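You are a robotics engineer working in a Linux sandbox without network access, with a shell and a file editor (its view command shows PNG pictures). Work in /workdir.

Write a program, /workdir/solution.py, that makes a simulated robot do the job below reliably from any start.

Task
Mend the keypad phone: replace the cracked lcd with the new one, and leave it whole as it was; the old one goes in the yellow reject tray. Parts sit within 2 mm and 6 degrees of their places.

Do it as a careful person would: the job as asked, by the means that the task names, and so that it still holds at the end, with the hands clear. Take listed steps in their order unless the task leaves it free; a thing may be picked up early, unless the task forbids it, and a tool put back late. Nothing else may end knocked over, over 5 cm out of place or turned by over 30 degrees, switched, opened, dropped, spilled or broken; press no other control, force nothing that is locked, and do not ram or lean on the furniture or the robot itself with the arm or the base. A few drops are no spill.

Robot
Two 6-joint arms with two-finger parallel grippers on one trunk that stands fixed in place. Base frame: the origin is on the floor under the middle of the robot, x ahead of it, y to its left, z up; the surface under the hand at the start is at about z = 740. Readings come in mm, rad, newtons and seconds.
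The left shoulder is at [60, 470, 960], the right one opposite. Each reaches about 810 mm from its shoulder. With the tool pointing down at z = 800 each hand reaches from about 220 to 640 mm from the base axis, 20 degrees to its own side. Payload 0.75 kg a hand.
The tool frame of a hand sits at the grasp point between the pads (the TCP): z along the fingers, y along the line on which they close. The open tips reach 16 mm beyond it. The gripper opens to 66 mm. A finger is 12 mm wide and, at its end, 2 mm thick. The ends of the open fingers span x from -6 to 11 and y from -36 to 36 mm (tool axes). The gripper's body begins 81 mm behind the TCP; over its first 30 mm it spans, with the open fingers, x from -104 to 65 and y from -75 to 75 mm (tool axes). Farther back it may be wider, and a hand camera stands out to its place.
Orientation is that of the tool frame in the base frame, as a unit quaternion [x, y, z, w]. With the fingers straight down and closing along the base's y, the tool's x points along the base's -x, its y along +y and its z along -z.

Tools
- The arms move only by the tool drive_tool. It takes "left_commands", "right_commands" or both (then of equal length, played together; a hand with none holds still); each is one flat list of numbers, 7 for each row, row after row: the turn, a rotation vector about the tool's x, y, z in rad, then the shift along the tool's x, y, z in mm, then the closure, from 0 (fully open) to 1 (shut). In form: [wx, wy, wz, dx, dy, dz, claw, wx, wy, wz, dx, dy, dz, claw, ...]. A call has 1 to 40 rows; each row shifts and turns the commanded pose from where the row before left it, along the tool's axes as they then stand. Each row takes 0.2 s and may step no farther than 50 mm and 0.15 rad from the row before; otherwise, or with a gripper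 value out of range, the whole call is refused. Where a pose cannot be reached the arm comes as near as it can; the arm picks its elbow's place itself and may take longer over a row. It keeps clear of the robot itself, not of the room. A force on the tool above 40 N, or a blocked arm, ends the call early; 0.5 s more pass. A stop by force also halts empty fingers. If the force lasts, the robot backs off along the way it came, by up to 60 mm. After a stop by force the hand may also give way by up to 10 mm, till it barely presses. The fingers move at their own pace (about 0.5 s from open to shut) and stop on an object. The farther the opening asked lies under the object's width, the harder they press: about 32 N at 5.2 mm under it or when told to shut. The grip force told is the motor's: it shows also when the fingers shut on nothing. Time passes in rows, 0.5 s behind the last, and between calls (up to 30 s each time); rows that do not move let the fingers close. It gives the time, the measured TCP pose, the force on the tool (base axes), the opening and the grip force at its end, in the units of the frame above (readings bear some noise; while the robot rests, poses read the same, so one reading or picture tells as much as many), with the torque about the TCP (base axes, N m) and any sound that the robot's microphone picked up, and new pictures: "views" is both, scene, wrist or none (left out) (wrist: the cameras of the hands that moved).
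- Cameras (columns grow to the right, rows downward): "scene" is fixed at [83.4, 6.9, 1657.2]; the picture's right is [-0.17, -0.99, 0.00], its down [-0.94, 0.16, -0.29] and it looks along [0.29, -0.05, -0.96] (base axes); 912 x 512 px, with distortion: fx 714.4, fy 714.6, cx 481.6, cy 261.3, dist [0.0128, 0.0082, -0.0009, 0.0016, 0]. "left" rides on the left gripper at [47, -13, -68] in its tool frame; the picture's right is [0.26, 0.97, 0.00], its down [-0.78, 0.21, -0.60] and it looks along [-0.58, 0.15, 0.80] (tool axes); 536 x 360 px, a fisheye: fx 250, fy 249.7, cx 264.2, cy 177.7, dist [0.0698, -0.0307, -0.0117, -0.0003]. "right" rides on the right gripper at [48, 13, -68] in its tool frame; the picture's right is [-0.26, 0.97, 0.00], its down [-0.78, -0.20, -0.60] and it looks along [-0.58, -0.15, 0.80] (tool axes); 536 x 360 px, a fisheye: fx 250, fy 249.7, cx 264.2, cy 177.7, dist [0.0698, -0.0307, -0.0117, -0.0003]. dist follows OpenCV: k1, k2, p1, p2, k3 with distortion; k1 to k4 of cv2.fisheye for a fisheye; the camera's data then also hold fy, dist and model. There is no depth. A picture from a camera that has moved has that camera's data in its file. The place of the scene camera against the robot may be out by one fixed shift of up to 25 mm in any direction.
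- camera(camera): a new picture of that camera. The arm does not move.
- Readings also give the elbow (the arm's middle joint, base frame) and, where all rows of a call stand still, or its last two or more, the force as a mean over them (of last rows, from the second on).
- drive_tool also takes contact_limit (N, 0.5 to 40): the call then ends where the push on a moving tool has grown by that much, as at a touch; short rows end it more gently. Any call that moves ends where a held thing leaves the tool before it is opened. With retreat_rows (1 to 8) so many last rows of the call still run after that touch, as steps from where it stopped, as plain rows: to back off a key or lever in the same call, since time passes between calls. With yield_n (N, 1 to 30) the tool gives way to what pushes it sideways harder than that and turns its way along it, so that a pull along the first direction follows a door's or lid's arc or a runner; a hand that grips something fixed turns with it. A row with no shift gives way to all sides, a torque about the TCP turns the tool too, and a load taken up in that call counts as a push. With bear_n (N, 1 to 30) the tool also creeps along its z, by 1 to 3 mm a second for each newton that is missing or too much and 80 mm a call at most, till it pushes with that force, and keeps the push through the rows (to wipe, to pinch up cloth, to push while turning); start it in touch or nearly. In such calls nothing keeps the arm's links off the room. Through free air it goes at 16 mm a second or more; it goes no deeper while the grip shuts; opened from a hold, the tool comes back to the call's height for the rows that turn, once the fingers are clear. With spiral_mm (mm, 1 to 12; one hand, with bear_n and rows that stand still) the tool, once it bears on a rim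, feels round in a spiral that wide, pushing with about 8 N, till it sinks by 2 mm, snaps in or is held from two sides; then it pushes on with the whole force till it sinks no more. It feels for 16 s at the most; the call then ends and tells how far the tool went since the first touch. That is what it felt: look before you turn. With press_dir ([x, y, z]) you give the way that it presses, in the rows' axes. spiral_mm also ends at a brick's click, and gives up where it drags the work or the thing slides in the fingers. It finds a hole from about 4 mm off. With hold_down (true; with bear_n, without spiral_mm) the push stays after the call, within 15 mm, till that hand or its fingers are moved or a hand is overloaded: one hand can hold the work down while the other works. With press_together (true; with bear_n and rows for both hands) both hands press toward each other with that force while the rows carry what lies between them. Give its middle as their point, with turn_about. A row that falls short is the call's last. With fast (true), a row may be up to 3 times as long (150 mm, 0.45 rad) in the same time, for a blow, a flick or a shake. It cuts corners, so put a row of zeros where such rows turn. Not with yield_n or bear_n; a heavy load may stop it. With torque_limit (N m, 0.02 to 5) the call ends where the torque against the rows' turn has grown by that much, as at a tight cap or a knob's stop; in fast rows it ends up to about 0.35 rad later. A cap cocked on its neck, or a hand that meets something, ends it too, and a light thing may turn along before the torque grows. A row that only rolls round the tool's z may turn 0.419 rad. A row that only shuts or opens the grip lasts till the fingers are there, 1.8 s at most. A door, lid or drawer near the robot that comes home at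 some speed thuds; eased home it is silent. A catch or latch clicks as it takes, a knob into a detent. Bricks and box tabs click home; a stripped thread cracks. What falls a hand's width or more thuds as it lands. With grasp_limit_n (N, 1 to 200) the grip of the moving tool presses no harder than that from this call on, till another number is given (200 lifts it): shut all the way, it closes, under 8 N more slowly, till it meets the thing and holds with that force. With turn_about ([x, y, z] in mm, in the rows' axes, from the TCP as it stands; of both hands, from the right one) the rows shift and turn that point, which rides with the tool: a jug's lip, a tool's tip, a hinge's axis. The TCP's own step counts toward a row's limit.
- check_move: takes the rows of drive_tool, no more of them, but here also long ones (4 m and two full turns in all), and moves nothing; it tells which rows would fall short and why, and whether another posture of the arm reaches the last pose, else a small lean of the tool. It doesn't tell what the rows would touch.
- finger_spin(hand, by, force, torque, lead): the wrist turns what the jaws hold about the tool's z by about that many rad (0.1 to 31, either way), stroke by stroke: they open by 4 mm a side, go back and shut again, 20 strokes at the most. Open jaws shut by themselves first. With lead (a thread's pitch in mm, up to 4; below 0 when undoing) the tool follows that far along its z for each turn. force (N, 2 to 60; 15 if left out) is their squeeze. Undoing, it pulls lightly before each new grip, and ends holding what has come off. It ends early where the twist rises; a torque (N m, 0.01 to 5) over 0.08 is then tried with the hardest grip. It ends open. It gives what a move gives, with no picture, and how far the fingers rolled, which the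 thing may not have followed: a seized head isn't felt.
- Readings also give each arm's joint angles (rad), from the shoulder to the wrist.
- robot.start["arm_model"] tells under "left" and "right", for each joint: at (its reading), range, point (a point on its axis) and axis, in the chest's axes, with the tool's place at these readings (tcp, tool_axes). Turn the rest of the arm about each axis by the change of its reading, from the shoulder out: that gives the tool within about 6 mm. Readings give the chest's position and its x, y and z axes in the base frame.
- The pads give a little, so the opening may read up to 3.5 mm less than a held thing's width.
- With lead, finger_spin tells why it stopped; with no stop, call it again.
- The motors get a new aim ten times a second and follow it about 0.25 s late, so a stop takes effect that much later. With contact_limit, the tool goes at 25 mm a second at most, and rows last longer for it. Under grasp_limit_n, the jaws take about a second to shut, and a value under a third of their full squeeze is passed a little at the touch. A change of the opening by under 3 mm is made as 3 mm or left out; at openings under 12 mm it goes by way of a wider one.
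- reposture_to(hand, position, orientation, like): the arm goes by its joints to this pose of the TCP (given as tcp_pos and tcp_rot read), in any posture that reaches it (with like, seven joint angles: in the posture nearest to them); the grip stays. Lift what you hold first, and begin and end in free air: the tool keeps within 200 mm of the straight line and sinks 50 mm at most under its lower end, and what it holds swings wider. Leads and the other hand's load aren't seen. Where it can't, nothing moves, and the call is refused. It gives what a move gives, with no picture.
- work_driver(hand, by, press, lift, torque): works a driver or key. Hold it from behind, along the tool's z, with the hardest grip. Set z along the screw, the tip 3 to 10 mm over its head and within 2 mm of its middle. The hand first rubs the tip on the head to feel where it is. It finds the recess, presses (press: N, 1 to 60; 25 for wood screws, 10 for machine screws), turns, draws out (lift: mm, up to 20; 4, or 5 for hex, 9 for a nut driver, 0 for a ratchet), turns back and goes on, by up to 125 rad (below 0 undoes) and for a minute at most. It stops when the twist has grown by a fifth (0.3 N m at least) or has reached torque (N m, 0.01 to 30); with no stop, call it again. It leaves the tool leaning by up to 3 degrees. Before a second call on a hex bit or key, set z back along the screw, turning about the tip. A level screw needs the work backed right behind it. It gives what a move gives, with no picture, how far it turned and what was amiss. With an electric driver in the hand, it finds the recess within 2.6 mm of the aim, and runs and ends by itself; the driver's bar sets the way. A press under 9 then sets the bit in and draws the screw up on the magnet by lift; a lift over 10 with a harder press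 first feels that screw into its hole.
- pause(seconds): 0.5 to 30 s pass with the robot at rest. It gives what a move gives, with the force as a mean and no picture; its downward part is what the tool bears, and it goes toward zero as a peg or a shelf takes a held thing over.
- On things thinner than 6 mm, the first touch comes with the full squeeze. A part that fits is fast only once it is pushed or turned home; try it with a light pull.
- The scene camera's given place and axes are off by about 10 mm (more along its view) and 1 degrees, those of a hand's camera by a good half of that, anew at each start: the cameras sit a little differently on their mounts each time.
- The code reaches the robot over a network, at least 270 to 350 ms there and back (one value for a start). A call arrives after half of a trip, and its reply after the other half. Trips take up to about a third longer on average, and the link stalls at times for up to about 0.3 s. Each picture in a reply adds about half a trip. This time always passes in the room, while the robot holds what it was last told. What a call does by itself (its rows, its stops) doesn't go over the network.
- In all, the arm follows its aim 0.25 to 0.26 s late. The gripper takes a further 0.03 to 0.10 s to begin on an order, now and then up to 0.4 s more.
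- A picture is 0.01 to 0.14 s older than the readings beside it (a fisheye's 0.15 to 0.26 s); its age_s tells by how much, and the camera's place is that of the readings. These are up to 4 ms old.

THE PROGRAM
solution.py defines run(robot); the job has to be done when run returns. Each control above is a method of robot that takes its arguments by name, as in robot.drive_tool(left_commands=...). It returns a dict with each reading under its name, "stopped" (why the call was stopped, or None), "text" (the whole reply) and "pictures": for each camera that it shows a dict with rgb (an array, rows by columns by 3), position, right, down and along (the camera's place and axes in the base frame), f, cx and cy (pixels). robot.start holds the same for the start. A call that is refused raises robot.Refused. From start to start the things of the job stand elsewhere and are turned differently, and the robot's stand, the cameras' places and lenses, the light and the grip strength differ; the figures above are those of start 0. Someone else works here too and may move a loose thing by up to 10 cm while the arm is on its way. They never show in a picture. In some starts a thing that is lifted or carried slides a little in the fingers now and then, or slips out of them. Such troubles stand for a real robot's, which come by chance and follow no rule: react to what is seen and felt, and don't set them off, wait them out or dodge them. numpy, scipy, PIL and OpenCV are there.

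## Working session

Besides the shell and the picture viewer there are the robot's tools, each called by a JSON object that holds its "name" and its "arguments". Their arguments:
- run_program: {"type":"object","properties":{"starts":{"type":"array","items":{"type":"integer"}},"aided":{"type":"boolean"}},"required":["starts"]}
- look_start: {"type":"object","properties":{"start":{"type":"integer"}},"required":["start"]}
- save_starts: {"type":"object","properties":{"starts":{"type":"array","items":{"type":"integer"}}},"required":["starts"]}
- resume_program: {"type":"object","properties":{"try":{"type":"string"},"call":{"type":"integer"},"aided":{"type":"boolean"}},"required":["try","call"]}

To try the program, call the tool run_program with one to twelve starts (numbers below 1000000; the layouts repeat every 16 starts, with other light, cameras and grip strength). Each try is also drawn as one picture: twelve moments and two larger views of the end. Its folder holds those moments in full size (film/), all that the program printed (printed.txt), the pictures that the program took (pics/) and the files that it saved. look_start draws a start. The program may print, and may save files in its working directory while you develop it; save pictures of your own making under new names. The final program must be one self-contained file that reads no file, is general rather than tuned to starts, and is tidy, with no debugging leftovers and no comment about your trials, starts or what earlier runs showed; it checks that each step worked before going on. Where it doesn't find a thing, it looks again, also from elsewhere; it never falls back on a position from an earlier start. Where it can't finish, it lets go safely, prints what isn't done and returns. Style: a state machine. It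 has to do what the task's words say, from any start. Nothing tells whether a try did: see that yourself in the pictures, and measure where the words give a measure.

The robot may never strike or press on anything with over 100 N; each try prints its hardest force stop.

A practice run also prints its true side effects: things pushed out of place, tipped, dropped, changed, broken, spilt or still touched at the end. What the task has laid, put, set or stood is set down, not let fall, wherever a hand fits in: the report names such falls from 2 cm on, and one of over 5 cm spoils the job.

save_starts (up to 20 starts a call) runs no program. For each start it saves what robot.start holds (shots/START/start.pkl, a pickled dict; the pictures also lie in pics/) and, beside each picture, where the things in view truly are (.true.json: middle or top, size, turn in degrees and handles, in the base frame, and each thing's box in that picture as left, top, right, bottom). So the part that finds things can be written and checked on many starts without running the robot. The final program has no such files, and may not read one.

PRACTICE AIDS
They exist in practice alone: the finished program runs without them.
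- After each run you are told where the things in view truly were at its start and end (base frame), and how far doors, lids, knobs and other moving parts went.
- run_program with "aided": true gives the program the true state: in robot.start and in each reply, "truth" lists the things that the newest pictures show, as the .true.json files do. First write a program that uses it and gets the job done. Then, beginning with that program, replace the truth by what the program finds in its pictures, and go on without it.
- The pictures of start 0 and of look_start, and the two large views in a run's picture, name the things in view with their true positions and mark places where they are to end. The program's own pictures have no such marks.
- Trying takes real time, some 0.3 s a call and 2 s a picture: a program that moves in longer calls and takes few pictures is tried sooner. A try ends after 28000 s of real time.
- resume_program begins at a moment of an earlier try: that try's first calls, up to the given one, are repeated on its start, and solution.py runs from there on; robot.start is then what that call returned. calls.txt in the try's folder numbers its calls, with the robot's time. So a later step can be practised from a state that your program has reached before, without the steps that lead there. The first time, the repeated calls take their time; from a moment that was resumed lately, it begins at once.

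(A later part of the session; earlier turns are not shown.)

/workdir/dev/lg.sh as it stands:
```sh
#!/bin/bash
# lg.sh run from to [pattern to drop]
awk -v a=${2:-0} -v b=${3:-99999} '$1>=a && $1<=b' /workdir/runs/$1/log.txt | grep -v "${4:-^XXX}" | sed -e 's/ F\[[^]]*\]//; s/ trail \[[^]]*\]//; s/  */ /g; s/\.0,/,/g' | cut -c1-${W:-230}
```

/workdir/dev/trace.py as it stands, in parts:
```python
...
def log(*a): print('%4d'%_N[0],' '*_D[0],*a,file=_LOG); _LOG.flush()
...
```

```bash
cd /workdir; W=200 dev/lg.sh 035_start8 249 400 ' land \| fly ' | awk 'NR<=95'; cat runs/035_start8/printed.txt
```

```text
 249 open 0.0 l [290.1 32.7 758.5] op 49.0 29.0
 250 lift l [289.7 34.0 773.4] op 49.0 by [-0.4 1.3 14.9][0.4 0.4 0.0]
 251 HOLD fascia 0.97/267 [0.8 0.1 4.8] yaw 0.1 rp [0.2 0.1] TRUE [288, 35, 759.0] y-90.0 t1 [756, 763.0]
 254 glide l [374.5 30.3 795.5] op 49.0 by [55.1 3.3 -4.4][0.2 0.3 -0.4] zerr -4.3 TRUE [288, 35, 759.0] y-90.0 t1 [756, 763.0]
 255 HOLD fascia 0.95/261 [0.8 0.1 4.7] yaw 0.1 rp [-0.2 -0.0] seat [-1.3 -2.8 9.5] yaw -0.3 rp [-0.6 0.2] TRUE [373, 31, 780.0] y-90.0 t1 [777, 784.0]
 260 sink True l [377.1 28.9 789.4] op 49.0 miss [0.3 0.4 -0.5][0.0 -0.0 -0.1] load 1.6
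 260 settle_in
 261 . [0.8 -0.1 3.5] yaw 0.1 rp [0.1 -0.1] load 3.5 F [0.7 -0.2 5.8] op 49.0
 262 . [1.0 0.2 3.2] yaw 0.1 rp [0.1 -0.2] load 4.3 F [3.9 -5.9 6.6] op 49.0
 263 . [1.1 0.2 3.1] yaw -0.0 rp [0.2 -0.4] load 4.6 F [3.8 -7.3 6.9] op 49.0
 264 . [0.5 0.1 3.1] yaw -0.3 rp [0.2 -0.3] load 3.6 F [4.9 -7.7 5.9] op 49.0
 265 . [0.4 0.1 2.8] yaw -0.3 rp [0.3 -0.2] load 3.1 F [3.7 -5.2 5.4] op 49.0
 265 press_home
 266 . [0.2 0.1 2.9] yaw -0.3 rp [0.1 -0.2] load 3.2 F [1.6 -3.1 5.5] op 49.0
 267 . [0.1 0.1 2.8] yaw -0.2 rp [0.1 -0.2] load 4.7 F [-0.2 0.1 7.0] op 49.0
 268 . [0.3 0.4 2.8] yaw -0.2 rp [0.2 -0.3] load 6.7 F [2.0 -2.8 9.0] op 49.0
 269 . [0.5 0.4 2.7] yaw 0.2 rp [0.2 -0.4] load 7.4 F [-2.9 3.5 9.7] op 49.0
 270 . [0.3 0.5 2.8] yaw 0.4 rp [0.2 -0.4] load 9.9 F [-3.3 4.4 12.2] op 49.0
 271 . [0.3 1.0 2.7] yaw 0.2 rp [0.3 -0.3] load 12.2 F [-3.7 4.5 14.5] op 49.0
 272 . [0.4 0.8 1.8] yaw 0.2 rp [0.4 -0.3] load 12.6 F [-4.0 3.9 14.9] op 49.0
 273 . [0.5 0.6 1.4] yaw 0.1 rp [0.2 -0.4] load 14.8 F [-3.9 5.1 17.1] op 49.0
 274 . [0.6 0.6 1.4] yaw 0.1 rp [0.1 -0.3] load 16.2 F [-6.8 8.4 18.5] op 49.0
 275 . [0.7 0.6 1.4] yaw -0.1 rp [0.1 -0.3] load 18.0 F [-2.8 4.2 20.3] op 49.0
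 276 . [0.8 0.7 1.3] yaw -0.1 rp [0.1 -0.3] load 20.1 F [-3.5 6.1 22.4] op 49.0
 277 . [1.0 0.6 1.4] yaw -0.0 rp [0.2 -0.4] load 23.3 F [-2.4 3.1 25.6] op 49.0
 278 . [1.0 0.6 1.3] yaw -0.0 rp [0.2 -0.4] load 21.8 F [-7.7 10.4 24.1] op 49.0
 279 . [0.9 0.5 1.2] yaw -0.1 rp [0.2 -0.3] load 24.2 F [-4.4 5.3 26.5] op 49.0
 280 . [1.1 0.6 1.1] yaw -0.1 rp [0.3 -0.3] load 25.9 F [-3.0 4.9 28.2] op 49.0
 281 . [1.4 0.8 -0.6] yaw -0.0 rp [0.5 -0.5] load 25.8 F [-1.6 1.7 28.1] op 49.0
 282 . [1.4 0.8 -0.6] yaw -0.0 rp [0.5 -0.5] load 27.5 F [-8.3 10.4 29.8] op 49.0
 283 . [1.5 1.0 -1.6] yaw 0.1 rp [0.5 -0.7] load 27.9 F [-3.2 3.4 30.2] op 49.0
 284 . [1.8 0.5 -5.7] yaw 0.1 rp [0.4 -0.6] load 22.8 F [-5.2 6.2 25.1] op 49.1
 285 HOLD fascia 0.96/262 [0.0 -0.2 14.3] yaw 0.1 rp [2.4 -0.4] seat [0.6 0.2 2.4] yaw 0.1 rp [2.8 -0.8] TRUE [376, 30, 773.0] y-90.0 t3 [768, 779.0]
 286 lift l [377.3 30.2 790.0] op 49.0 by [-0.6 2.0 11.3][0.6 0.3 0.1]
 287 HOLD fascia 0.94/255 [-0.0 -0.1 14.3] yaw 0.1 rp [2.1 -0.5] seat [-1.5 -0.2 14.2] yaw 0.2 rp [2.3 -0.4] TRUE [376, 31, 785.0] y-90.0 t3 [780, 790.0]
 292 sink False l [380.0 27.8 784.0] op 49.0 miss [-2.3 1.0 -4.8][0.3 0.5 -0.2] load 6.9
 292 settle_in
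 293 . [1.9 3.0 7.4] yaw 0.4 rp [0.6 -0.6] load 6.2 F [2.9 -2.3 9.2] op 49.0
 294 . [1.4 2.7 7.5] yaw -0.0 rp [0.4 -0.5] load 3.6 F [-0.2 2.4 6.6] op 49.0
 295 . [1.2 2.4 7.6] yaw -0.0 rp [0.4 -0.5] load 4.0 F [3.3 -2.8 7.0] op 49.0
 296 . [1.0 2.4 7.5] yaw 0.1 rp [0.6 -0.6] load 5.8 F [9.2 -8.6 8.8] op 49.0
 297 . [0.0 1.9 7.3] yaw -0.0 rp [0.4 -0.4] load 1.0 F [5.1 -3.4 4.0] op 49.0
 298 . [-0.7 1.2 7.4] yaw -0.0 rp [0.2 -0.2] load 6.0 F [5.8 -7.6 9.0] op 49.0
 299 . [-0.8 1.2 7.4] yaw -0.0 rp [0.1 -0.3] load 4.8 F [8.9 -9.5 7.8] op 49.0
 300 . [-1.1 0.5 7.4] yaw 0.2 rp [0.2 -0.2] load 5.4 F [6.0 -4.8 8.4] op 49.0
 301 . [-1.3 -0.1 7.5] yaw -0.4 rp [-0.2 0.2] load 0.5 F [0.4 4.3 3.5] op 49.0
 302 . [-1.1 -0.1 7.5] yaw 0.2 rp [-0.0 0.4] load 3.3 F [4.0 -2.3 6.3] op 48.8
 303 . [-1.0 -0.1 7.4] yaw 0.4 rp [0.1 0.3] load 2.6 F [-2.4 7.5 5.6] op 48.8
 304 . [-0.9 -0.0 7.4] yaw 0.5 rp [-0.2 0.5] load 2.2 F [-3.2 7.9 5.2] op 48.8
 304 press_home
 305 . [-0.6 0.1 6.7] yaw 0.2 rp [-0.1 0.4] load 5.5 F [-1.1 3.9 8.5] op 48.8
 306 . [-0.5 0.3 6.2] yaw 0.2 rp [-0.2 0.2] load 7.2 F [0.2 4.4 10.2] op 48.2
 307 . [-0.4 0.3 6.1] yaw 0.1 rp [-0.2 0.2] load 10.1 F [-2.7 6.1 13.1] op 48.2
 308 . [0.1 0.3 5.9] yaw -0.0 rp [0.1 0.1] load 10.8 F [1.3 2.3 13.8] op 48.2
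 309 . [0.5 0.3 5.4] yaw -0.0 rp [-0.0 0.0] load 14.7 F [0.9 2.2 17.7] op 48.2
 310 . [0.7 0.3 5.3] yaw -0.1 rp [-0.0 -0.1] load 16.1 F [-0.7 5.5 19.1] op 48.2
 311 . [1.0 0.3 5.1] yaw -0.3 rp [0.1 -0.3] load 19.0 F [0.0 3.7 22.0] op 48.2
 312 . [1.2 0.2 5.1] yaw -0.3 rp [0.2 -0.4] load 21.1 F [-0.4 4.3 24.1] op 48.2
 313 . [1.5 0.2 4.9] yaw -0.3 rp [0.3 -0.5] load 22.4 F [-1.6 5.0 25.4] op 48.2
 314 . [1.7 0.1 4.7] yaw -0.3 rp [0.4 -0.6] load 21.3 F [-0.8 4.3 24.3] op 48.2
 315 . [2.1 0.2 4.1] yaw -0.3 rp [0.5 -0.9] load 23.0 F [0.8 1.2 26.0] op 47.8
 316 . [2.2 0.2 4.0] yaw -0.3 rp [0.5 -1.0] load 23.2 F [-2.6 6.1 26.2] op 47.8
 317 . [2.3 0.1 3.9] yaw -0.2 rp [0.4 -0.8] load 21.6 F [-5.1 10.1 24.6] op 47.8
 318 . [2.3 0.1 3.7] yaw -0.2 rp [0.4 -0.8] load 22.9 F [-2.3 5.9 25.9] op 47.8
 319 . [2.4 0.1 3.3] yaw -0.0 rp [0.6 -0.8] load 24.6 F [-2.1 5.0 27.6] op 47.7
 320 . [2.5 0.1 3.0] yaw 0.1 rp [0.4 -0.6] load 26.1 F [-2.3 4.7 29.1] op 47.7
 321 . [2.4 0.3 2.8] yaw 0.2 rp [0.5 -0.7] load 29.5 F [0.8 0.7 32.5] op 47.7
 322 . [2.4 0.3 2.5] yaw 0.2 rp [0.3 -0.9] load 27.8 F [-2.3 5.4 30.8] op 47.5
 323 . [2.4 0.3 2.3] yaw 0.2 rp [0.3 -0.9] load 29.6 F [-2.4 3.9 32.6] op 47.4
 324 . [2.8 0.0 1.8] yaw 0.2 rp [0.3 -0.8] load 27.6 F [-7.5 10.0 30.6] op 47.4
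 325 . [2.8 0.0 1.8] yaw 0.2 rp [0.3 -0.8] load 32.2 F [-6.2 8.0 35.2] op 47.4
 326 . [2.8 0.1 1.7] yaw 0.2 rp [0.4 -0.8] load 34.8 F [-2.2 3.0 37.8] op 47.4
 327 HOLD fascia 0.89/243 [-0.1 -0.1 17.9] yaw 0.2 rp [8.6 -2.2] seat [2.6 0.2 5.3] yaw 0.4 rp [6.9 -2.5] TRUE [377, 28, 776.0] y-90.0 t8 [767, 785.0]
 328 lift l [377.5 27.2 779.4] op 47.5 by [-0.5 1.2 1.5][0.1 0.3 -0.2]
 329 HOLD fascia 0.90/245 [-0.1 -0.1 17.9] yaw 0.1 rp [8.9 -2.1] seat [1.2 -0.1 7.3] yaw 0.2 rp [7.0 -2.2] TRUE [377, 29, 778.0] y-90.0 t7 [769, 787.0]
 330 !! ['heard: pop']
 333 sink False l [377.0 26.9 782.7] op 47.4 miss [0.3 1.9 -7.2][0.5 0.1 0.2] load 6.5
 333 settle_in
 334 . [1.7 -0.5 10.0] yaw -0.2 rp [0.0 -0.5] load 6.1 F [-2.0 2.3 9.9] op 47.4
 335 . [1.7 -0.6 9.9] yaw -0.2 rp [0.5 -0.3] load 5.1 F [-3.4 3.4 8.9] op 47.4
 336 . [1.7 -0.6 9.9] yaw -0.1 rp [0.4 -0.2] load 4.8 F [-5.2 5.7 8.6] op 47.4
 337 . [1.6 -0.6 9.9] yaw -0.1 rp [0.4 -0.2] load 4.6 F [3.2 -6.9 8.4] op 47.4
 338 . [1.4 -0.6 9.8] yaw -0.1 rp [0.3 -0.3] load 2.0 F [-2.7 -0.3 5.8] op 47.4
 339 . [1.4 -0.6 9.8] yaw -0.1 rp [0.3 -0.4] load 2.1 F [3.6 -6.5 5.9] op 47.4
 340 . [1.4 -0.6 9.8] yaw -0.1 rp [0.1 -0.4] load 3.6 F [6.6 -10.4 7.4] op 47.4
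 341 . [1.2 -0.7 9.8] yaw -0.1 rp [0.2 -0.5] load 3.7 F [6.2 -12.2 7.5] op 47.4
 342 . [1.2 -0.7 9.7] yaw -0.1 rp [0.2 -0.5] load 3.6 F [7.9 -13.7 7.4] op 47.4
 343 . [1.1 -0.8 9.7] yaw -0.1 rp [0.3 -0.6] load 2.9 F [7.9 -15.0 6.7] op 47.4
 344 . [1.1 -0.8 9.7] yaw -0.1 rp [0.3 -0.6] load 0.4 F [1.4 -8.6 4.2] op 47.4
 345 . [1.1 -0.9 9.7] yaw -0.1 rp [0.3 -0.6] load 0.8 F [5.8 -11.9 4.6] op 47.4
 345 press_home
 346 . [1.1 -0.9 9.7] yaw -0.3 rp [0.1 -0.6] load 0.6 F [-0.9 -4.9 4.4] op 47.4
 347 . [1.1 -0.9 9.7] yaw -0.3 rp [0.1 -0.6] load 3.5 F [1.6 -8.8 7.3] op 47.4
 348 . [1.2 -0.9 9.7] yaw -0.1 rp [0.2 -0.5] load 4.2 F [-1.8 -4.6 8.0] op 47.4
 349 . [1.1 -0.9 9.7] yaw -0.1 rp [0.2 -0.5] load 6.6 F [1.2 -7.4 10.4] op 47.4
While trying to fit the fascia: the left arm was stopped on its way.
While trying to fit the fascia: the left arm was stopped on its way.
The fascia did not go home.
While trying to fit the key mat: the key mat lay badly and had to be drawn clear.
While trying to fit the key mat: the key mat lay badly and had to be drawn clear.
Cannot fit the key mat: there is no room within reach for the key mat.
Not done: fit the key mat; fit the fascia.
```

```bash
cd /workdir; python3 - <<'E'
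import glob,re
n=0
for f in sorted(glob.glob('runs/0[23]*/log.txt')):
    L=open(f).read().split('\n')
    for i,l in enumerate(L):
        if 'snap' in l and '!!' in l:
            n+=1
            nx=L[i+1:i+6]
            if any('pop' in x for x in nx): print(f); print('\n'.join(x[:170] for x in L[i-2:i+7]))
print(n)
E
grep -h "SIGHT.*seat" runs/03[1-5]*/log.txt | grep -v cracked | awk '{for(i=1;i<=NF;i++) if($i=="tips") {z=$(i+3); gsub(/\]/,"",z); if (z+0>8 && z+0<25) print}}' | sed -e 's/.*SIGHT//; s/off.*seat/ /' | cut -c1-150 | sort | awk 'NR%2==0' | head -60
```

```text
runs/035_start10/log.txt
 212      . [0.5 0.3 0.6] yaw -0.3 rp [0.2 -0.2] load 7.1 F [-0.3 0.8 8.9] op 34.9
 213      . [0.6 0.5 0.5] yaw -0.3 rp [0.2 -0.3] load 8.8 F [1.6 -1.5 10.6] op 34.9
 214     !!  ['heard: snap']
 214      . [0.4 0.3 -0.7] yaw -0.1 rp [0.3 -0.3] load 10.5 F [2.4 -0.6 12.3] op 34.9
 215   HOLD new LCD 0.90/141 [-0.2 0.1 2.9] yaw 0.1 rp [-1.0 -0.5] seat [0.4 0.3 -0.5] yaw -0.0 rp [0.2 -0.1] TRUE [476.0, 100.0, 770.0] y-90.0 t0 [767.0, 772.0]
 216    !!  ['heard: pop']
 218   lift l [474.8 95.8 807.7] F[0.1 -0.4 -4.6] op 46.9 by [0.7 0.0 19.3][0.4 0.2 0.0]
 219   SIGHT new LCD 0.91/142 off 2.2 [475.1 99.1 774.6] yaw -89.4 rp [1.3 -1.2] tips [0.5 0.8 17.5] seat [1.2 1.0 1.3] yaw 0.2 rp [-0.1 0.3] TRUE [476.0, 100.0, 771.0] y
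 219  ===== fit_mat t 388.2 wall 241 cpu 35
runs/035_start8/log.txt
 180      . [0.6 0.3 0.6] yaw 0.0 rp [0.0 -0.2] load 9.9 F [-0.2 1.3 10.2] op 34.9
 181      . [0.8 0.7 0.6] yaw 0.0 rp [0.0 -0.2] load 11.1 F [-2.5 2.2 11.4] op 34.9
 182     !!  ['heard: snap']
 182      . [0.8 0.7 0.3] yaw -0.1 rp [0.1 -0.3] load 16.0 F [-1.8 0.3 16.3] op 34.9
 183   HOLD new LCD 0.87/136 [0.1 0.1 3.3] yaw 0.2 rp [0.7 0.2] seat [0.8 0.7 0.3] yaw -0.2 rp [-0.3 -0.1] TRUE [376.0, 50.0, 770.0] y-90.0 t0 [768.0, 773.0]
 184    !!  ['heard: pop']
 186   lift l [376.6 56.5 803.1] F[1.4 -0.2 -4.4] op 46.9 by [-1.2 1.3 16.8][0.2 0.6 0.0]
 187   SIGHT new LCD 0.92/143 off 1.4 [377.2 59.9 773.5] yaw -86.5 rp [0.1 2.3] tips [-1.1 -1.0 14.2] seat [-0.5 0.1 0.7] yaw 0.0 rp [-0.1 0.3] TRUE [376.0, 50.0, 771.0] 
 187  ===== fit_mat t 356.4 wall 213 cpu 31
28
 fascia 0.96/252   [-0.3 0.1 1.2] yaw -0.1 rp [-0.5 -0.1] TRUE [376.0, -70.0, 772.0] y-90.0 t0 [768.0, 775.0]
 fascia 0.97/253   [0.3 -0.2 -0.0] yaw -0.1 rp [0.1 -0.0] TRUE [376.0, -20.0, 770.0] y-90.0 t0 [767.0, 774.0]
 fascia 0.98/251   [-0.5 0.3 0.3] yaw 0.3 rp [-0.2 0.1] TRUE [426.0, 30.0, 770.0] y-90.0 t0 [767.0, 774.0]
 fascia 0.99/263   [0.5 0.0 0.3] yaw 0.1 rp [0.0 0.1] TRUE [376.0, 30.0, 771.0] y-90.0 t0 [767.0, 774.0]
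 fascia 0.99/269   [0.2 1.1 0.4] yaw 0.0 rp [0.1 0.1] TRUE [376.0, 130.0, 770.0] y-90.0 t0 [767.0, 774.0]
 fascia 0.99/270   [0.1 0.3 0.1] yaw 0.1 rp [0.0 0.1] TRUE [376.0, 80.0, 770.0] y-90.0 t0 [767.0, 774.0]
 key mat 0.76/149   [-0.2 0.3 0.6] yaw -0.7 rp [-0.2 0.9] TRUE [376.0, 4.0, 772.0] y-91.0 t2 [768.0, 777.0]
 key mat 0.84/165   [0.2 -0.6 -0.2] yaw -0.6 rp [-0.6 0.1] TRUE [426.0, 53.0, 772.0] y-90.0 t0 [768.0, 775.0]
 key mat 0.85/166   [0.6 0.5 -0.4] yaw 0.2 rp [0.4 0.0] TRUE [426.0, -97.0, 772.0] y-90.0 t0 [768.0, 775.0]
 key mat 0.89/175   [-0.1 0.3 -0.5] yaw -0.1 rp [0.6 0.1] TRUE [376.0, -47.0, 772.0] y-90.0 t0 [768.0, 775.0]
 key mat 0.93/182   [0.8 1.3 0.0] yaw -0.1 rp [-0.6 -0.2] TRUE [376.0, 103.0, 772.0] y-90.0 t0 [768.0, 775.0]
 key mat 0.95/187   [1.1 0.3 1.1] yaw -0.0 rp [-0.1 0.1] TRUE [376.0, 3.0, 773.0] y-90.0 t0 [769.0, 776.0]
 key mat 0.97/190   [0.5 0.7 0.2] yaw -0.1 rp [-0.2 0.4] TRUE [376.0, 53.0, 772.0] y-90.0 t0 [768.0, 775.0]
 key mat 0.97/191   [0.6 1.4 -0.6] yaw -0.1 rp [0.4 0.1] TRUE [426.0, -46.0, 772.0] y-90.0 t0 [768.0, 775.0]
 key mat 1.00/196   [-0.9 -0.8 -0.2] yaw 0.1 rp [-0.1 0.2] TRUE [426.0, -46.0, 772.0] y-90.0 t0 [768.0, 775.0]
 new LCD 0.84/131   [-1.2 -1.0 0.3] yaw 0.3 rp [0.0 -0.3] TRUE [426.0, -50.0, 770.0] y-90.0 t0 [767.0, 772.0]
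 new LCD 0.90/140   [0.8 0.5 0.9] yaw -0.6 rp [-0.0 -0.3] TRUE [426.0, -50.0, 771.0] y-91.0 t0 [768.0, 773.0]
 new LCD 0.91/142   [0.4 0.4 1.6] yaw -0.6 rp [0.1 -0.2] TRUE [426.0, -50.0, 771.0] y-91.0 t0 [768.0, 773.0]
 new LCD 0.92/143   [-0.3 1.7 -0.0] yaw 0.3 rp [0.3 0.5] TRUE [376.0, 0.0, 770.0] y-90.0 t0 [767.0, 772.0]
 new LCD 0.92/143   [-1.3 0.8 -0.2] yaw 0.0 rp [0.1 -0.1] TRUE [426.0, 0.0, 770.0] y-90.0 t0 [767.0, 772.0]
 new LCD 0.92/144   [0.2 -0.0 -0.2] yaw -0.1 rp [0.2 -0.1] TRUE [376.0, 50.0, 770.0] y-90.0 t0 [767.0, 772.0]
 new LCD 0.95/148   [0.3 -0.5 -0.4] yaw -0.0 rp [0.6 -0.1] TRUE [426.0, 100.0, 770.0] y-90.0 t0 [767.0, 772.0]
 new LCD 0.96/149   [-0.0 0.0 -0.3] yaw 0.2 rp [0.3 -0.2] TRUE [376.0, -50.0, 770.0] y-90.0 t0 [767.0, 772.0]
 new LCD 0.96/149   [0.1 0.1 -0.3] yaw 0.0 rp [0.1 -0.3] TRUE [426.0, 0.0, 770.0] y-90.0 t0 [767.0, 772.0]
```

```bash
cd /workdir; W=200 dev/lg.sh 035_start2 37 120 ' land \| fly \|  ,' | head -40; cat dev/drops.py; grep -h "open 0.0" runs/03*/log.txt | awk '{print $NF}' | sort -n | awk '{a[NR]=$1} END{print a[1],a[int(NR*.05)],a[int(NR*.25)],a[int(NR*.5)],a[int(NR*.95)],a[NR]}'
```

```text
 37 SIGHT fascia 0.97/273 off 0.5 [371.2 -10.0 773.7] yaw -92.0 rp [0.6 3.3] tips [-1.9 -0.7 61.4] TRUE [376, -20, 770.0] y-90.0 t0 [767, 774.0]
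 37 PICK fascia right tilt 0 strain [547.7 32.3]
 40 SIGHT fascia 0.97/251 off 2.6 [372.1 -12.4 774.1] yaw -92.5 rp [0.2 3.1] tips [-3.6 -0.0 15.7] TRUE [376, -20, 770.0] y-90.0 t0 [767, 774.0]
 45 sink True r [371.2 -11.5 784.8] op 60.0 miss [0.9 2.1 0.7][-0.0 -0.2 0.1] load 0.9
 46 SIGHT fascia 0.95/251 off 1.2 [372.0 -13.6 774.1] yaw -92.6 rp [0.6 3.0] tips [0.8 -0.9 -5.4] TRUE [376, -20, 770.0] y-90.0 t0 [767, 774.0]
 47 open 0.0 r [372.5 -11.0 784.8] op 48.6 33.0
 48 !! ['heard: pop']
 48 lift r [371.4 -12.3 798.5] op 48.6 by [-1.1 -1.3 13.7][-0.4 0.4 0.0]
 49 !! stopped in row 7 (right hand): the held thing left the tool; the commanded pose is now the measured one ['stopped in row 7 (right hand): the held thing left the tool; the commanded pose is now 
 49 MISHAP the fascia slipped out of the fingers 
 49 ===== recover t 115.2 wall 77 cpu 11
 51 lift r [313.0 -9.4 822.6] op 0.0 by [-1.1 -0.6 21.5][-0.2 0.4 -0.2]
 51 ===== fascia_off t 118.8 wall 81 cpu 12
 55 SIGHT fascia 0.06/14x S 1.00/268 off 35.3 [333.9 -18.4 761.6] yaw -91.4 rp [47.0 2.9] tips [-12.1 30.4 51.8] TRUE [342, -28, 761.0] y-89.0 t48 [740, 781.0]
 58 SIGHT fascia 0.87/244 S 0.87/244 off 0.9 [334.7 -17.6 762.4] yaw -91.5 rp [46.9 2.9] tips [-1.4 43.3 45.3] TRUE [342, -28, 761.0] y-89.0 t48 [740, 781.0]
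 58 PICK fascia right tilt 0 strain [470.1 9.8]
 58 DRAG fascia [334.7 -17.6 762.4] yaw -91.5 rp [46.9 2.9]
 59 open 0.0 r [331.2 -15.8 840.1] op 0.0 25.3
 68 sink True r [335.4 -14.4 782.9] op 0.0 miss [-0.6 0.4 -0.5][0.3 -0.2 -0.2] load 0.0
 81 touch False r [333.6 -9.3 766.3] op 0.0 part load 0.6
 103 lift r [311.6 -18.9 777.5] op 0.0 by [1.0 -2.5 21.8][-0.4 0.1 0.3]
 103 MISHAP the fascia lay badly and had to be drawn clear 
 103 ===== recover t 194.2 wall 117 cpu 14
 104 lift r [311.4 -20.9 797.5] op 0.0 by [-0.2 -2.0 20.0][-0.6 0.3 -0.2]
 104 ===== fascia_off t 196.3 wall 118 cpu 14
 104 ===== withdraw t 196.3 wall 118 cpu 14
 104 ===== recover t 196.3 wall 118 cpu 14
 105 lift r [311.2 -23.2 817.2] op 0.0 by [-0.2 -2.3 19.7][-0.7 0.4 -0.0]
 106 end wall 121

# ===== development only: let go of each carried part once, at the holder's edge, to exercise the recovery
_glide=Hand.glide; _dropped=set(); _rng=None
def _dglide(h,step,z):
    global _rng
    if _rng is None: _rng=np.random.default_rng(int(abs(h.pose[1,3])*1000))
    key=(h.part.name,step[0]>0)
    if key not in _dropped:
        _dropped.add(key); d=_rng.uniform(16,36)
        _glide(h,step*((1-d/60) if step[0]>0 else d/60),z); part,h.part=h.part,None; part.pose=with_height(h.pose@h.hold,TABLE+part.height)
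        h.look(); a=tt(part.name); h.set_opening(66.0); h.look(); log('DROPPED',part.name,a,'->',tt(part.name))
        t=_TRUTH.get(part.name.lower())
        if t and t['tilt']>100: raise Stuck('test drop flipped')
        raise Mishap('test drop')
    _glide(h,step,z)
Hand.glide=_dglide
22.3 24.1 31.8 32.7 33.5 33.7
```

```bash
cd /workdir; W=200 dev/lg.sh 035_start10 215 400 ' land \| fly ' | grep -v "PICK\|sink\|open" | tail -62; cat runs/035_start10/printed.txt; ls runs/035_start10
```

```text
 272 glide l [470.8 48.9 797.0] op 33.8 by [57.8 4.9 -4.4][0.5 0.3 0.2] zerr -6.7 TRUE [322, 292, 763.0] y-86.0 t1 [759, 767.0]
 273 HOLD key mat 0.85/166 [-0.7 0.2 3.4] yaw -0.1 rp [-0.4 -0.4] seat [-3.5 -3.2 7.5] yaw -0.0 rp [-0.3 0.9] TRUE [473, 58, 779.0] y-90.0 t1 [775, 783.0]
 276 settle_in
 277 . [-0.7 -0.8 1.0] yaw -0.2 rp [-0.4 0.2] load 0.4 F [-9.2 7.5 1.8] op 33.8
 278 . [-0.3 -0.4 0.7] yaw -0.0 rp [-0.4 0.1] load 0.6 F [-9.2 7.4 2.0] op 33.8
 279 . [-0.3 -0.1 0.7] yaw 0.0 rp [-0.4 0.1] load 1.7 F [-7.9 7.9 3.1] op 33.8
 280 . [0.5 0.7 0.5] yaw 0.2 rp [-0.5 0.1] load 4.3 F [-12.3 11.2 5.7] op 33.8
 281 . [0.8 0.8 0.5] yaw 0.1 rp [0.0 -0.2] load 5.1 F [-6.3 5.4 6.5] op 33.8
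 282 . [0.9 0.8 0.5] yaw 0.1 rp [0.0 -0.2] load 4.1 F [3.2 -2.9 5.5] op 33.8
 283 . [0.7 0.8 0.4] yaw 0.1 rp [0.1 -0.3] load 4.4 F [7.0 -5.9 5.8] op 33.8
 284 . [-0.2 0.3 0.1] yaw 0.1 rp [0.1 -0.3] load 3.4 F [8.6 -7.8 4.8] op 33.8
 284 press_home
 285 . [-0.2 0.3 -0.0] yaw 0.1 rp [0.1 -0.3] load 3.8 F [6.7 -5.7 5.2] op 33.8
 286 . [-0.4 -0.0 0.1] yaw 0.1 rp [0.3 -0.2] load 1.9 F [-3.1 2.1 3.3] op 33.8
 287 . [-0.3 -0.1 0.1] yaw 0.1 rp [0.3 -0.2] load 2.0 F [-2.3 1.5 3.4] op 33.8
 288 . [-0.3 -0.1 0.1] yaw 0.1 rp [0.3 -0.2] load 3.1 F [-2.0 1.8 4.5] op 33.8
 289 . [-0.3 -0.0 0.1] yaw 0.1 rp [0.3 -0.2] load 3.0 F [-6.0 6.3 4.4] op 33.8
 290 . [-0.2 -0.0 0.1] yaw -0.2 rp [0.4 -0.1] load 4.0 F [-5.5 4.8 5.4] op 33.8
 291 . [-0.1 0.1 -0.1] yaw -0.3 rp [0.1 -0.1] load 4.6 F [-8.0 8.9 6.0] op 33.8
 292 . [0.1 0.2 -0.2] yaw -0.1 rp [0.0 -0.1] load 6.6 F [-9.4 8.4 8.0] op 33.8
 293 . [0.2 0.3 -0.3] yaw -0.1 rp [-0.0 -0.2] load 7.3 F [-6.9 5.5 8.7] op 33.8
 294 HOLD key mat 0.80/157 [-0.6 0.2 3.4] yaw -0.0 rp [-0.2 0.2] seat [0.2 0.4 -0.2] yaw -0.1 rp [0.1 0.4] TRUE [476, 53, 772.0] y-90.0 t0 [768, 775.0]
 297 lift l [472.8 46.5 803.7] op 45.9 by [-1.6 1.5 13.9][0.5 0.6 -0.2]
 298 SIGHT key mat 0.91/179 off 1.2 [475.4 45.9 777.3] yaw -89.8 rp [0.8 -1.9] tips [-1.0 -1.9 10.6] seat [0.8 0.6 0.5] yaw -0.2 rp [-0.5 1.0] TRUE [476, 53, 772.0] y-90.0 t2 [768, 777.0]
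 298 ===== fit_fascia t 546.3 wall 338 cpu 63
 302 SIGHT fascia 0.95/250 off 2.8 [405.3 197.4 747.0] yaw -89.7 rp [2.3 -2.2] tips [0.5 2.9 74.8] TRUE [405, 207, 743.0] y-90.0 t0 [740, 747.0]
 305 SIGHT fascia 0.99/239 off 2.5 [403.7 199.7 747.4] yaw -89.6 rp [1.7 -1.9] tips [2.2 2.1 10.2] TRUE [405, 207, 743.0] y-90.0 t0 [740, 747.0]
 314 SIGHT fascia 1.00/245 off 0.6 [403.5 200.3 747.5] yaw -89.6 rp [1.8 -1.9] tips [-0.6 0.2 -6.2] TRUE [405, 207, 743.0] y-90.0 t0 [740, 747.0]
 315 lift l [402.3 199.1 771.6] op 59.8 by [-1.1 1.5 14.2][0.2 0.3 -0.2]
 323 SIGHT fascia 0.99/246 off 0.4 [403.5 200.2 747.3] yaw -89.5 rp [1.7 -1.9] tips [-0.3 0.0 -5.1] TRUE [405, 207, 743.0] y-90.0 t0 [740, 747.0]
 325 lift l [402.7 197.7 774.3] op 49.0 by [-0.5 0.5 16.2][0.2 0.0 0.0]
 326 HOLD fascia 0.96/240 [0.3 0.0 5.0] yaw 0.0 rp [0.2 -0.1] TRUE [404, 207, 759.0] y-90.0 t0 [756, 763.0]
 329 glide l [473.2 71.0 796.4] op 49.0 by [58.6 1.1 -1.1][0.2 0.4 0.2] zerr -3.8 TRUE [404, 207, 759.0] y-90.0 t0 [756, 763.0]
 330 HOLD fascia 0.97/241 [0.4 0.0 5.0] yaw 0.0 rp [0.0 -0.1] seat [-0.1 -0.3 10.2] yaw 0.2 rp [-0.5 0.6] TRUE [475, 81, 781.0] y-90.0 t1 [777, 785.0]
 336 settle_in
 337 . [0.7 0.4 2.4] yaw -0.1 rp [-0.2 0.2] load 3.7 F [5.9 -5.0 3.5] op 49.0
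 338 . [0.6 0.5 2.2] yaw -0.1 rp [-0.2 0.0] load 6.9 F [7.5 -7.3 6.7] op 49.0
 339 . [0.4 0.4 2.3] yaw 0.1 rp [0.2 -0.2] load 4.9 F [9.2 -9.9 4.7] op 49.0
 339 press_home
 340 . [-0.3 -0.1 1.3] yaw 0.1 rp [0.2 -0.1] load 2.2 F [5.4 -6.0 2.0] op 49.0
 341 . [-0.2 0.1 1.2] yaw -0.0 rp [0.3 -0.3] load 3.7 F [4.2 -3.5 3.5] op 49.0
 342 . [-0.1 0.2 1.0] yaw -0.0 rp [0.3 -0.3] load 6.8 F [2.1 -2.1 6.6] op 49.0
 343 . [0.4 0.4 1.0] yaw -0.0 rp [0.4 -0.3] load 8.6 F [3.0 -3.5 8.4] op 49.0
 344 . [0.4 0.3 0.9] yaw -0.0 rp [0.4 -0.2] load 7.1 F [-7.0 8.0 6.9] op 49.0
 345 . [0.5 0.4 0.9] yaw -0.0 rp [0.4 -0.2] load 8.7 F [-6.1 6.0 8.5] op 49.0
 346 . [0.5 0.4 0.8] yaw -0.0 rp [0.4 -0.2] load 11.9 F [-6.4 6.9 11.7] op 49.0
 347 . [0.8 0.6 0.7] yaw -0.0 rp [0.4 -0.2] load 14.0 F [-2.0 2.0 13.8] op 49.0
 348 . [0.8 0.6 0.6] yaw -0.0 rp [0.4 -0.2] load 16.3 F [-10.5 8.9 16.1] op 49.0
 349 . [0.9 0.7 0.6] yaw -0.0 rp [0.4 -0.2] load 17.4 F [-6.1 4.9 17.2] op 49.0
 350 . [0.9 0.6 0.5] yaw -0.0 rp [0.1 -0.3] load 18.9 F [-10.1 9.6 18.7] op 49.0
 351 . [1.1 0.9 0.5] yaw -0.0 rp [0.1 -0.3] load 20.7 F [-4.9 4.1 20.5] op 49.0
 352 . [1.1 1.1 0.4] yaw -0.0 rp [0.3 -0.3] load 23.1 F [-12.4 11.9 22.9] op 49.0
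 353 !! ['heard: snap']
 353 . [0.8 0.8 -0.6] yaw -0.0 rp [0.2 -0.2] load 25.0 F [-2.4 1.5 24.8] op 49.0
 354 !! ['heard: snap']
 354 HOLD fascia 0.99/247 [0.3 0.0 5.4] yaw 0.1 rp [-0.2 0.2] seat [0.4 0.5 -0.6] yaw 0.0 rp [-0.0 0.0] TRUE [476, 80, 770.0] y-90.0 t0 [767, 774.0]
 357 lift l [475.4 69.2 809.2] op 60.9 by [1.0 -0.4 21.1][-0.1 -0.1 -0.1]
 358 SIGHT fascia 0.99/242 off 1.2 [474.7 72.3 775.7] yaw -89.7 rp [1.3 -2.3] tips [1.5 1.8 18.1] seat [0.9 0.6 0.5] yaw 0.0 rp [-0.1 0.1] TRUE [476, 80, 770.0] y-90.0 t0 [767, 774.0]
 358 ===== withdraw t 634.7 wall 379 cpu 65
 358 ===== recover t 634.7 wall 379 cpu 65
 359 lift l [476.0 68.6 834.5] op 60.9 by [0.4 -0.2 24.5][0.2 0.2 -0.0]
 360 end wall 381
While trying to fit the key mat: the key mat has moved.
While trying to fit the key mat: the key mat is not where it was.
The phone is mended.
calls.txt
film
film.png
log.txt
pics
printed.txt
rec.pkl
solution.py
state0.pkl
state10.pkl
state107.pkl
state137.pkl
state175.pkl
state219.pkl
state226.pkl
state227.pkl
state243.pkl
state298.pkl
state32.pkl
state358.pkl
state71.pkl
```

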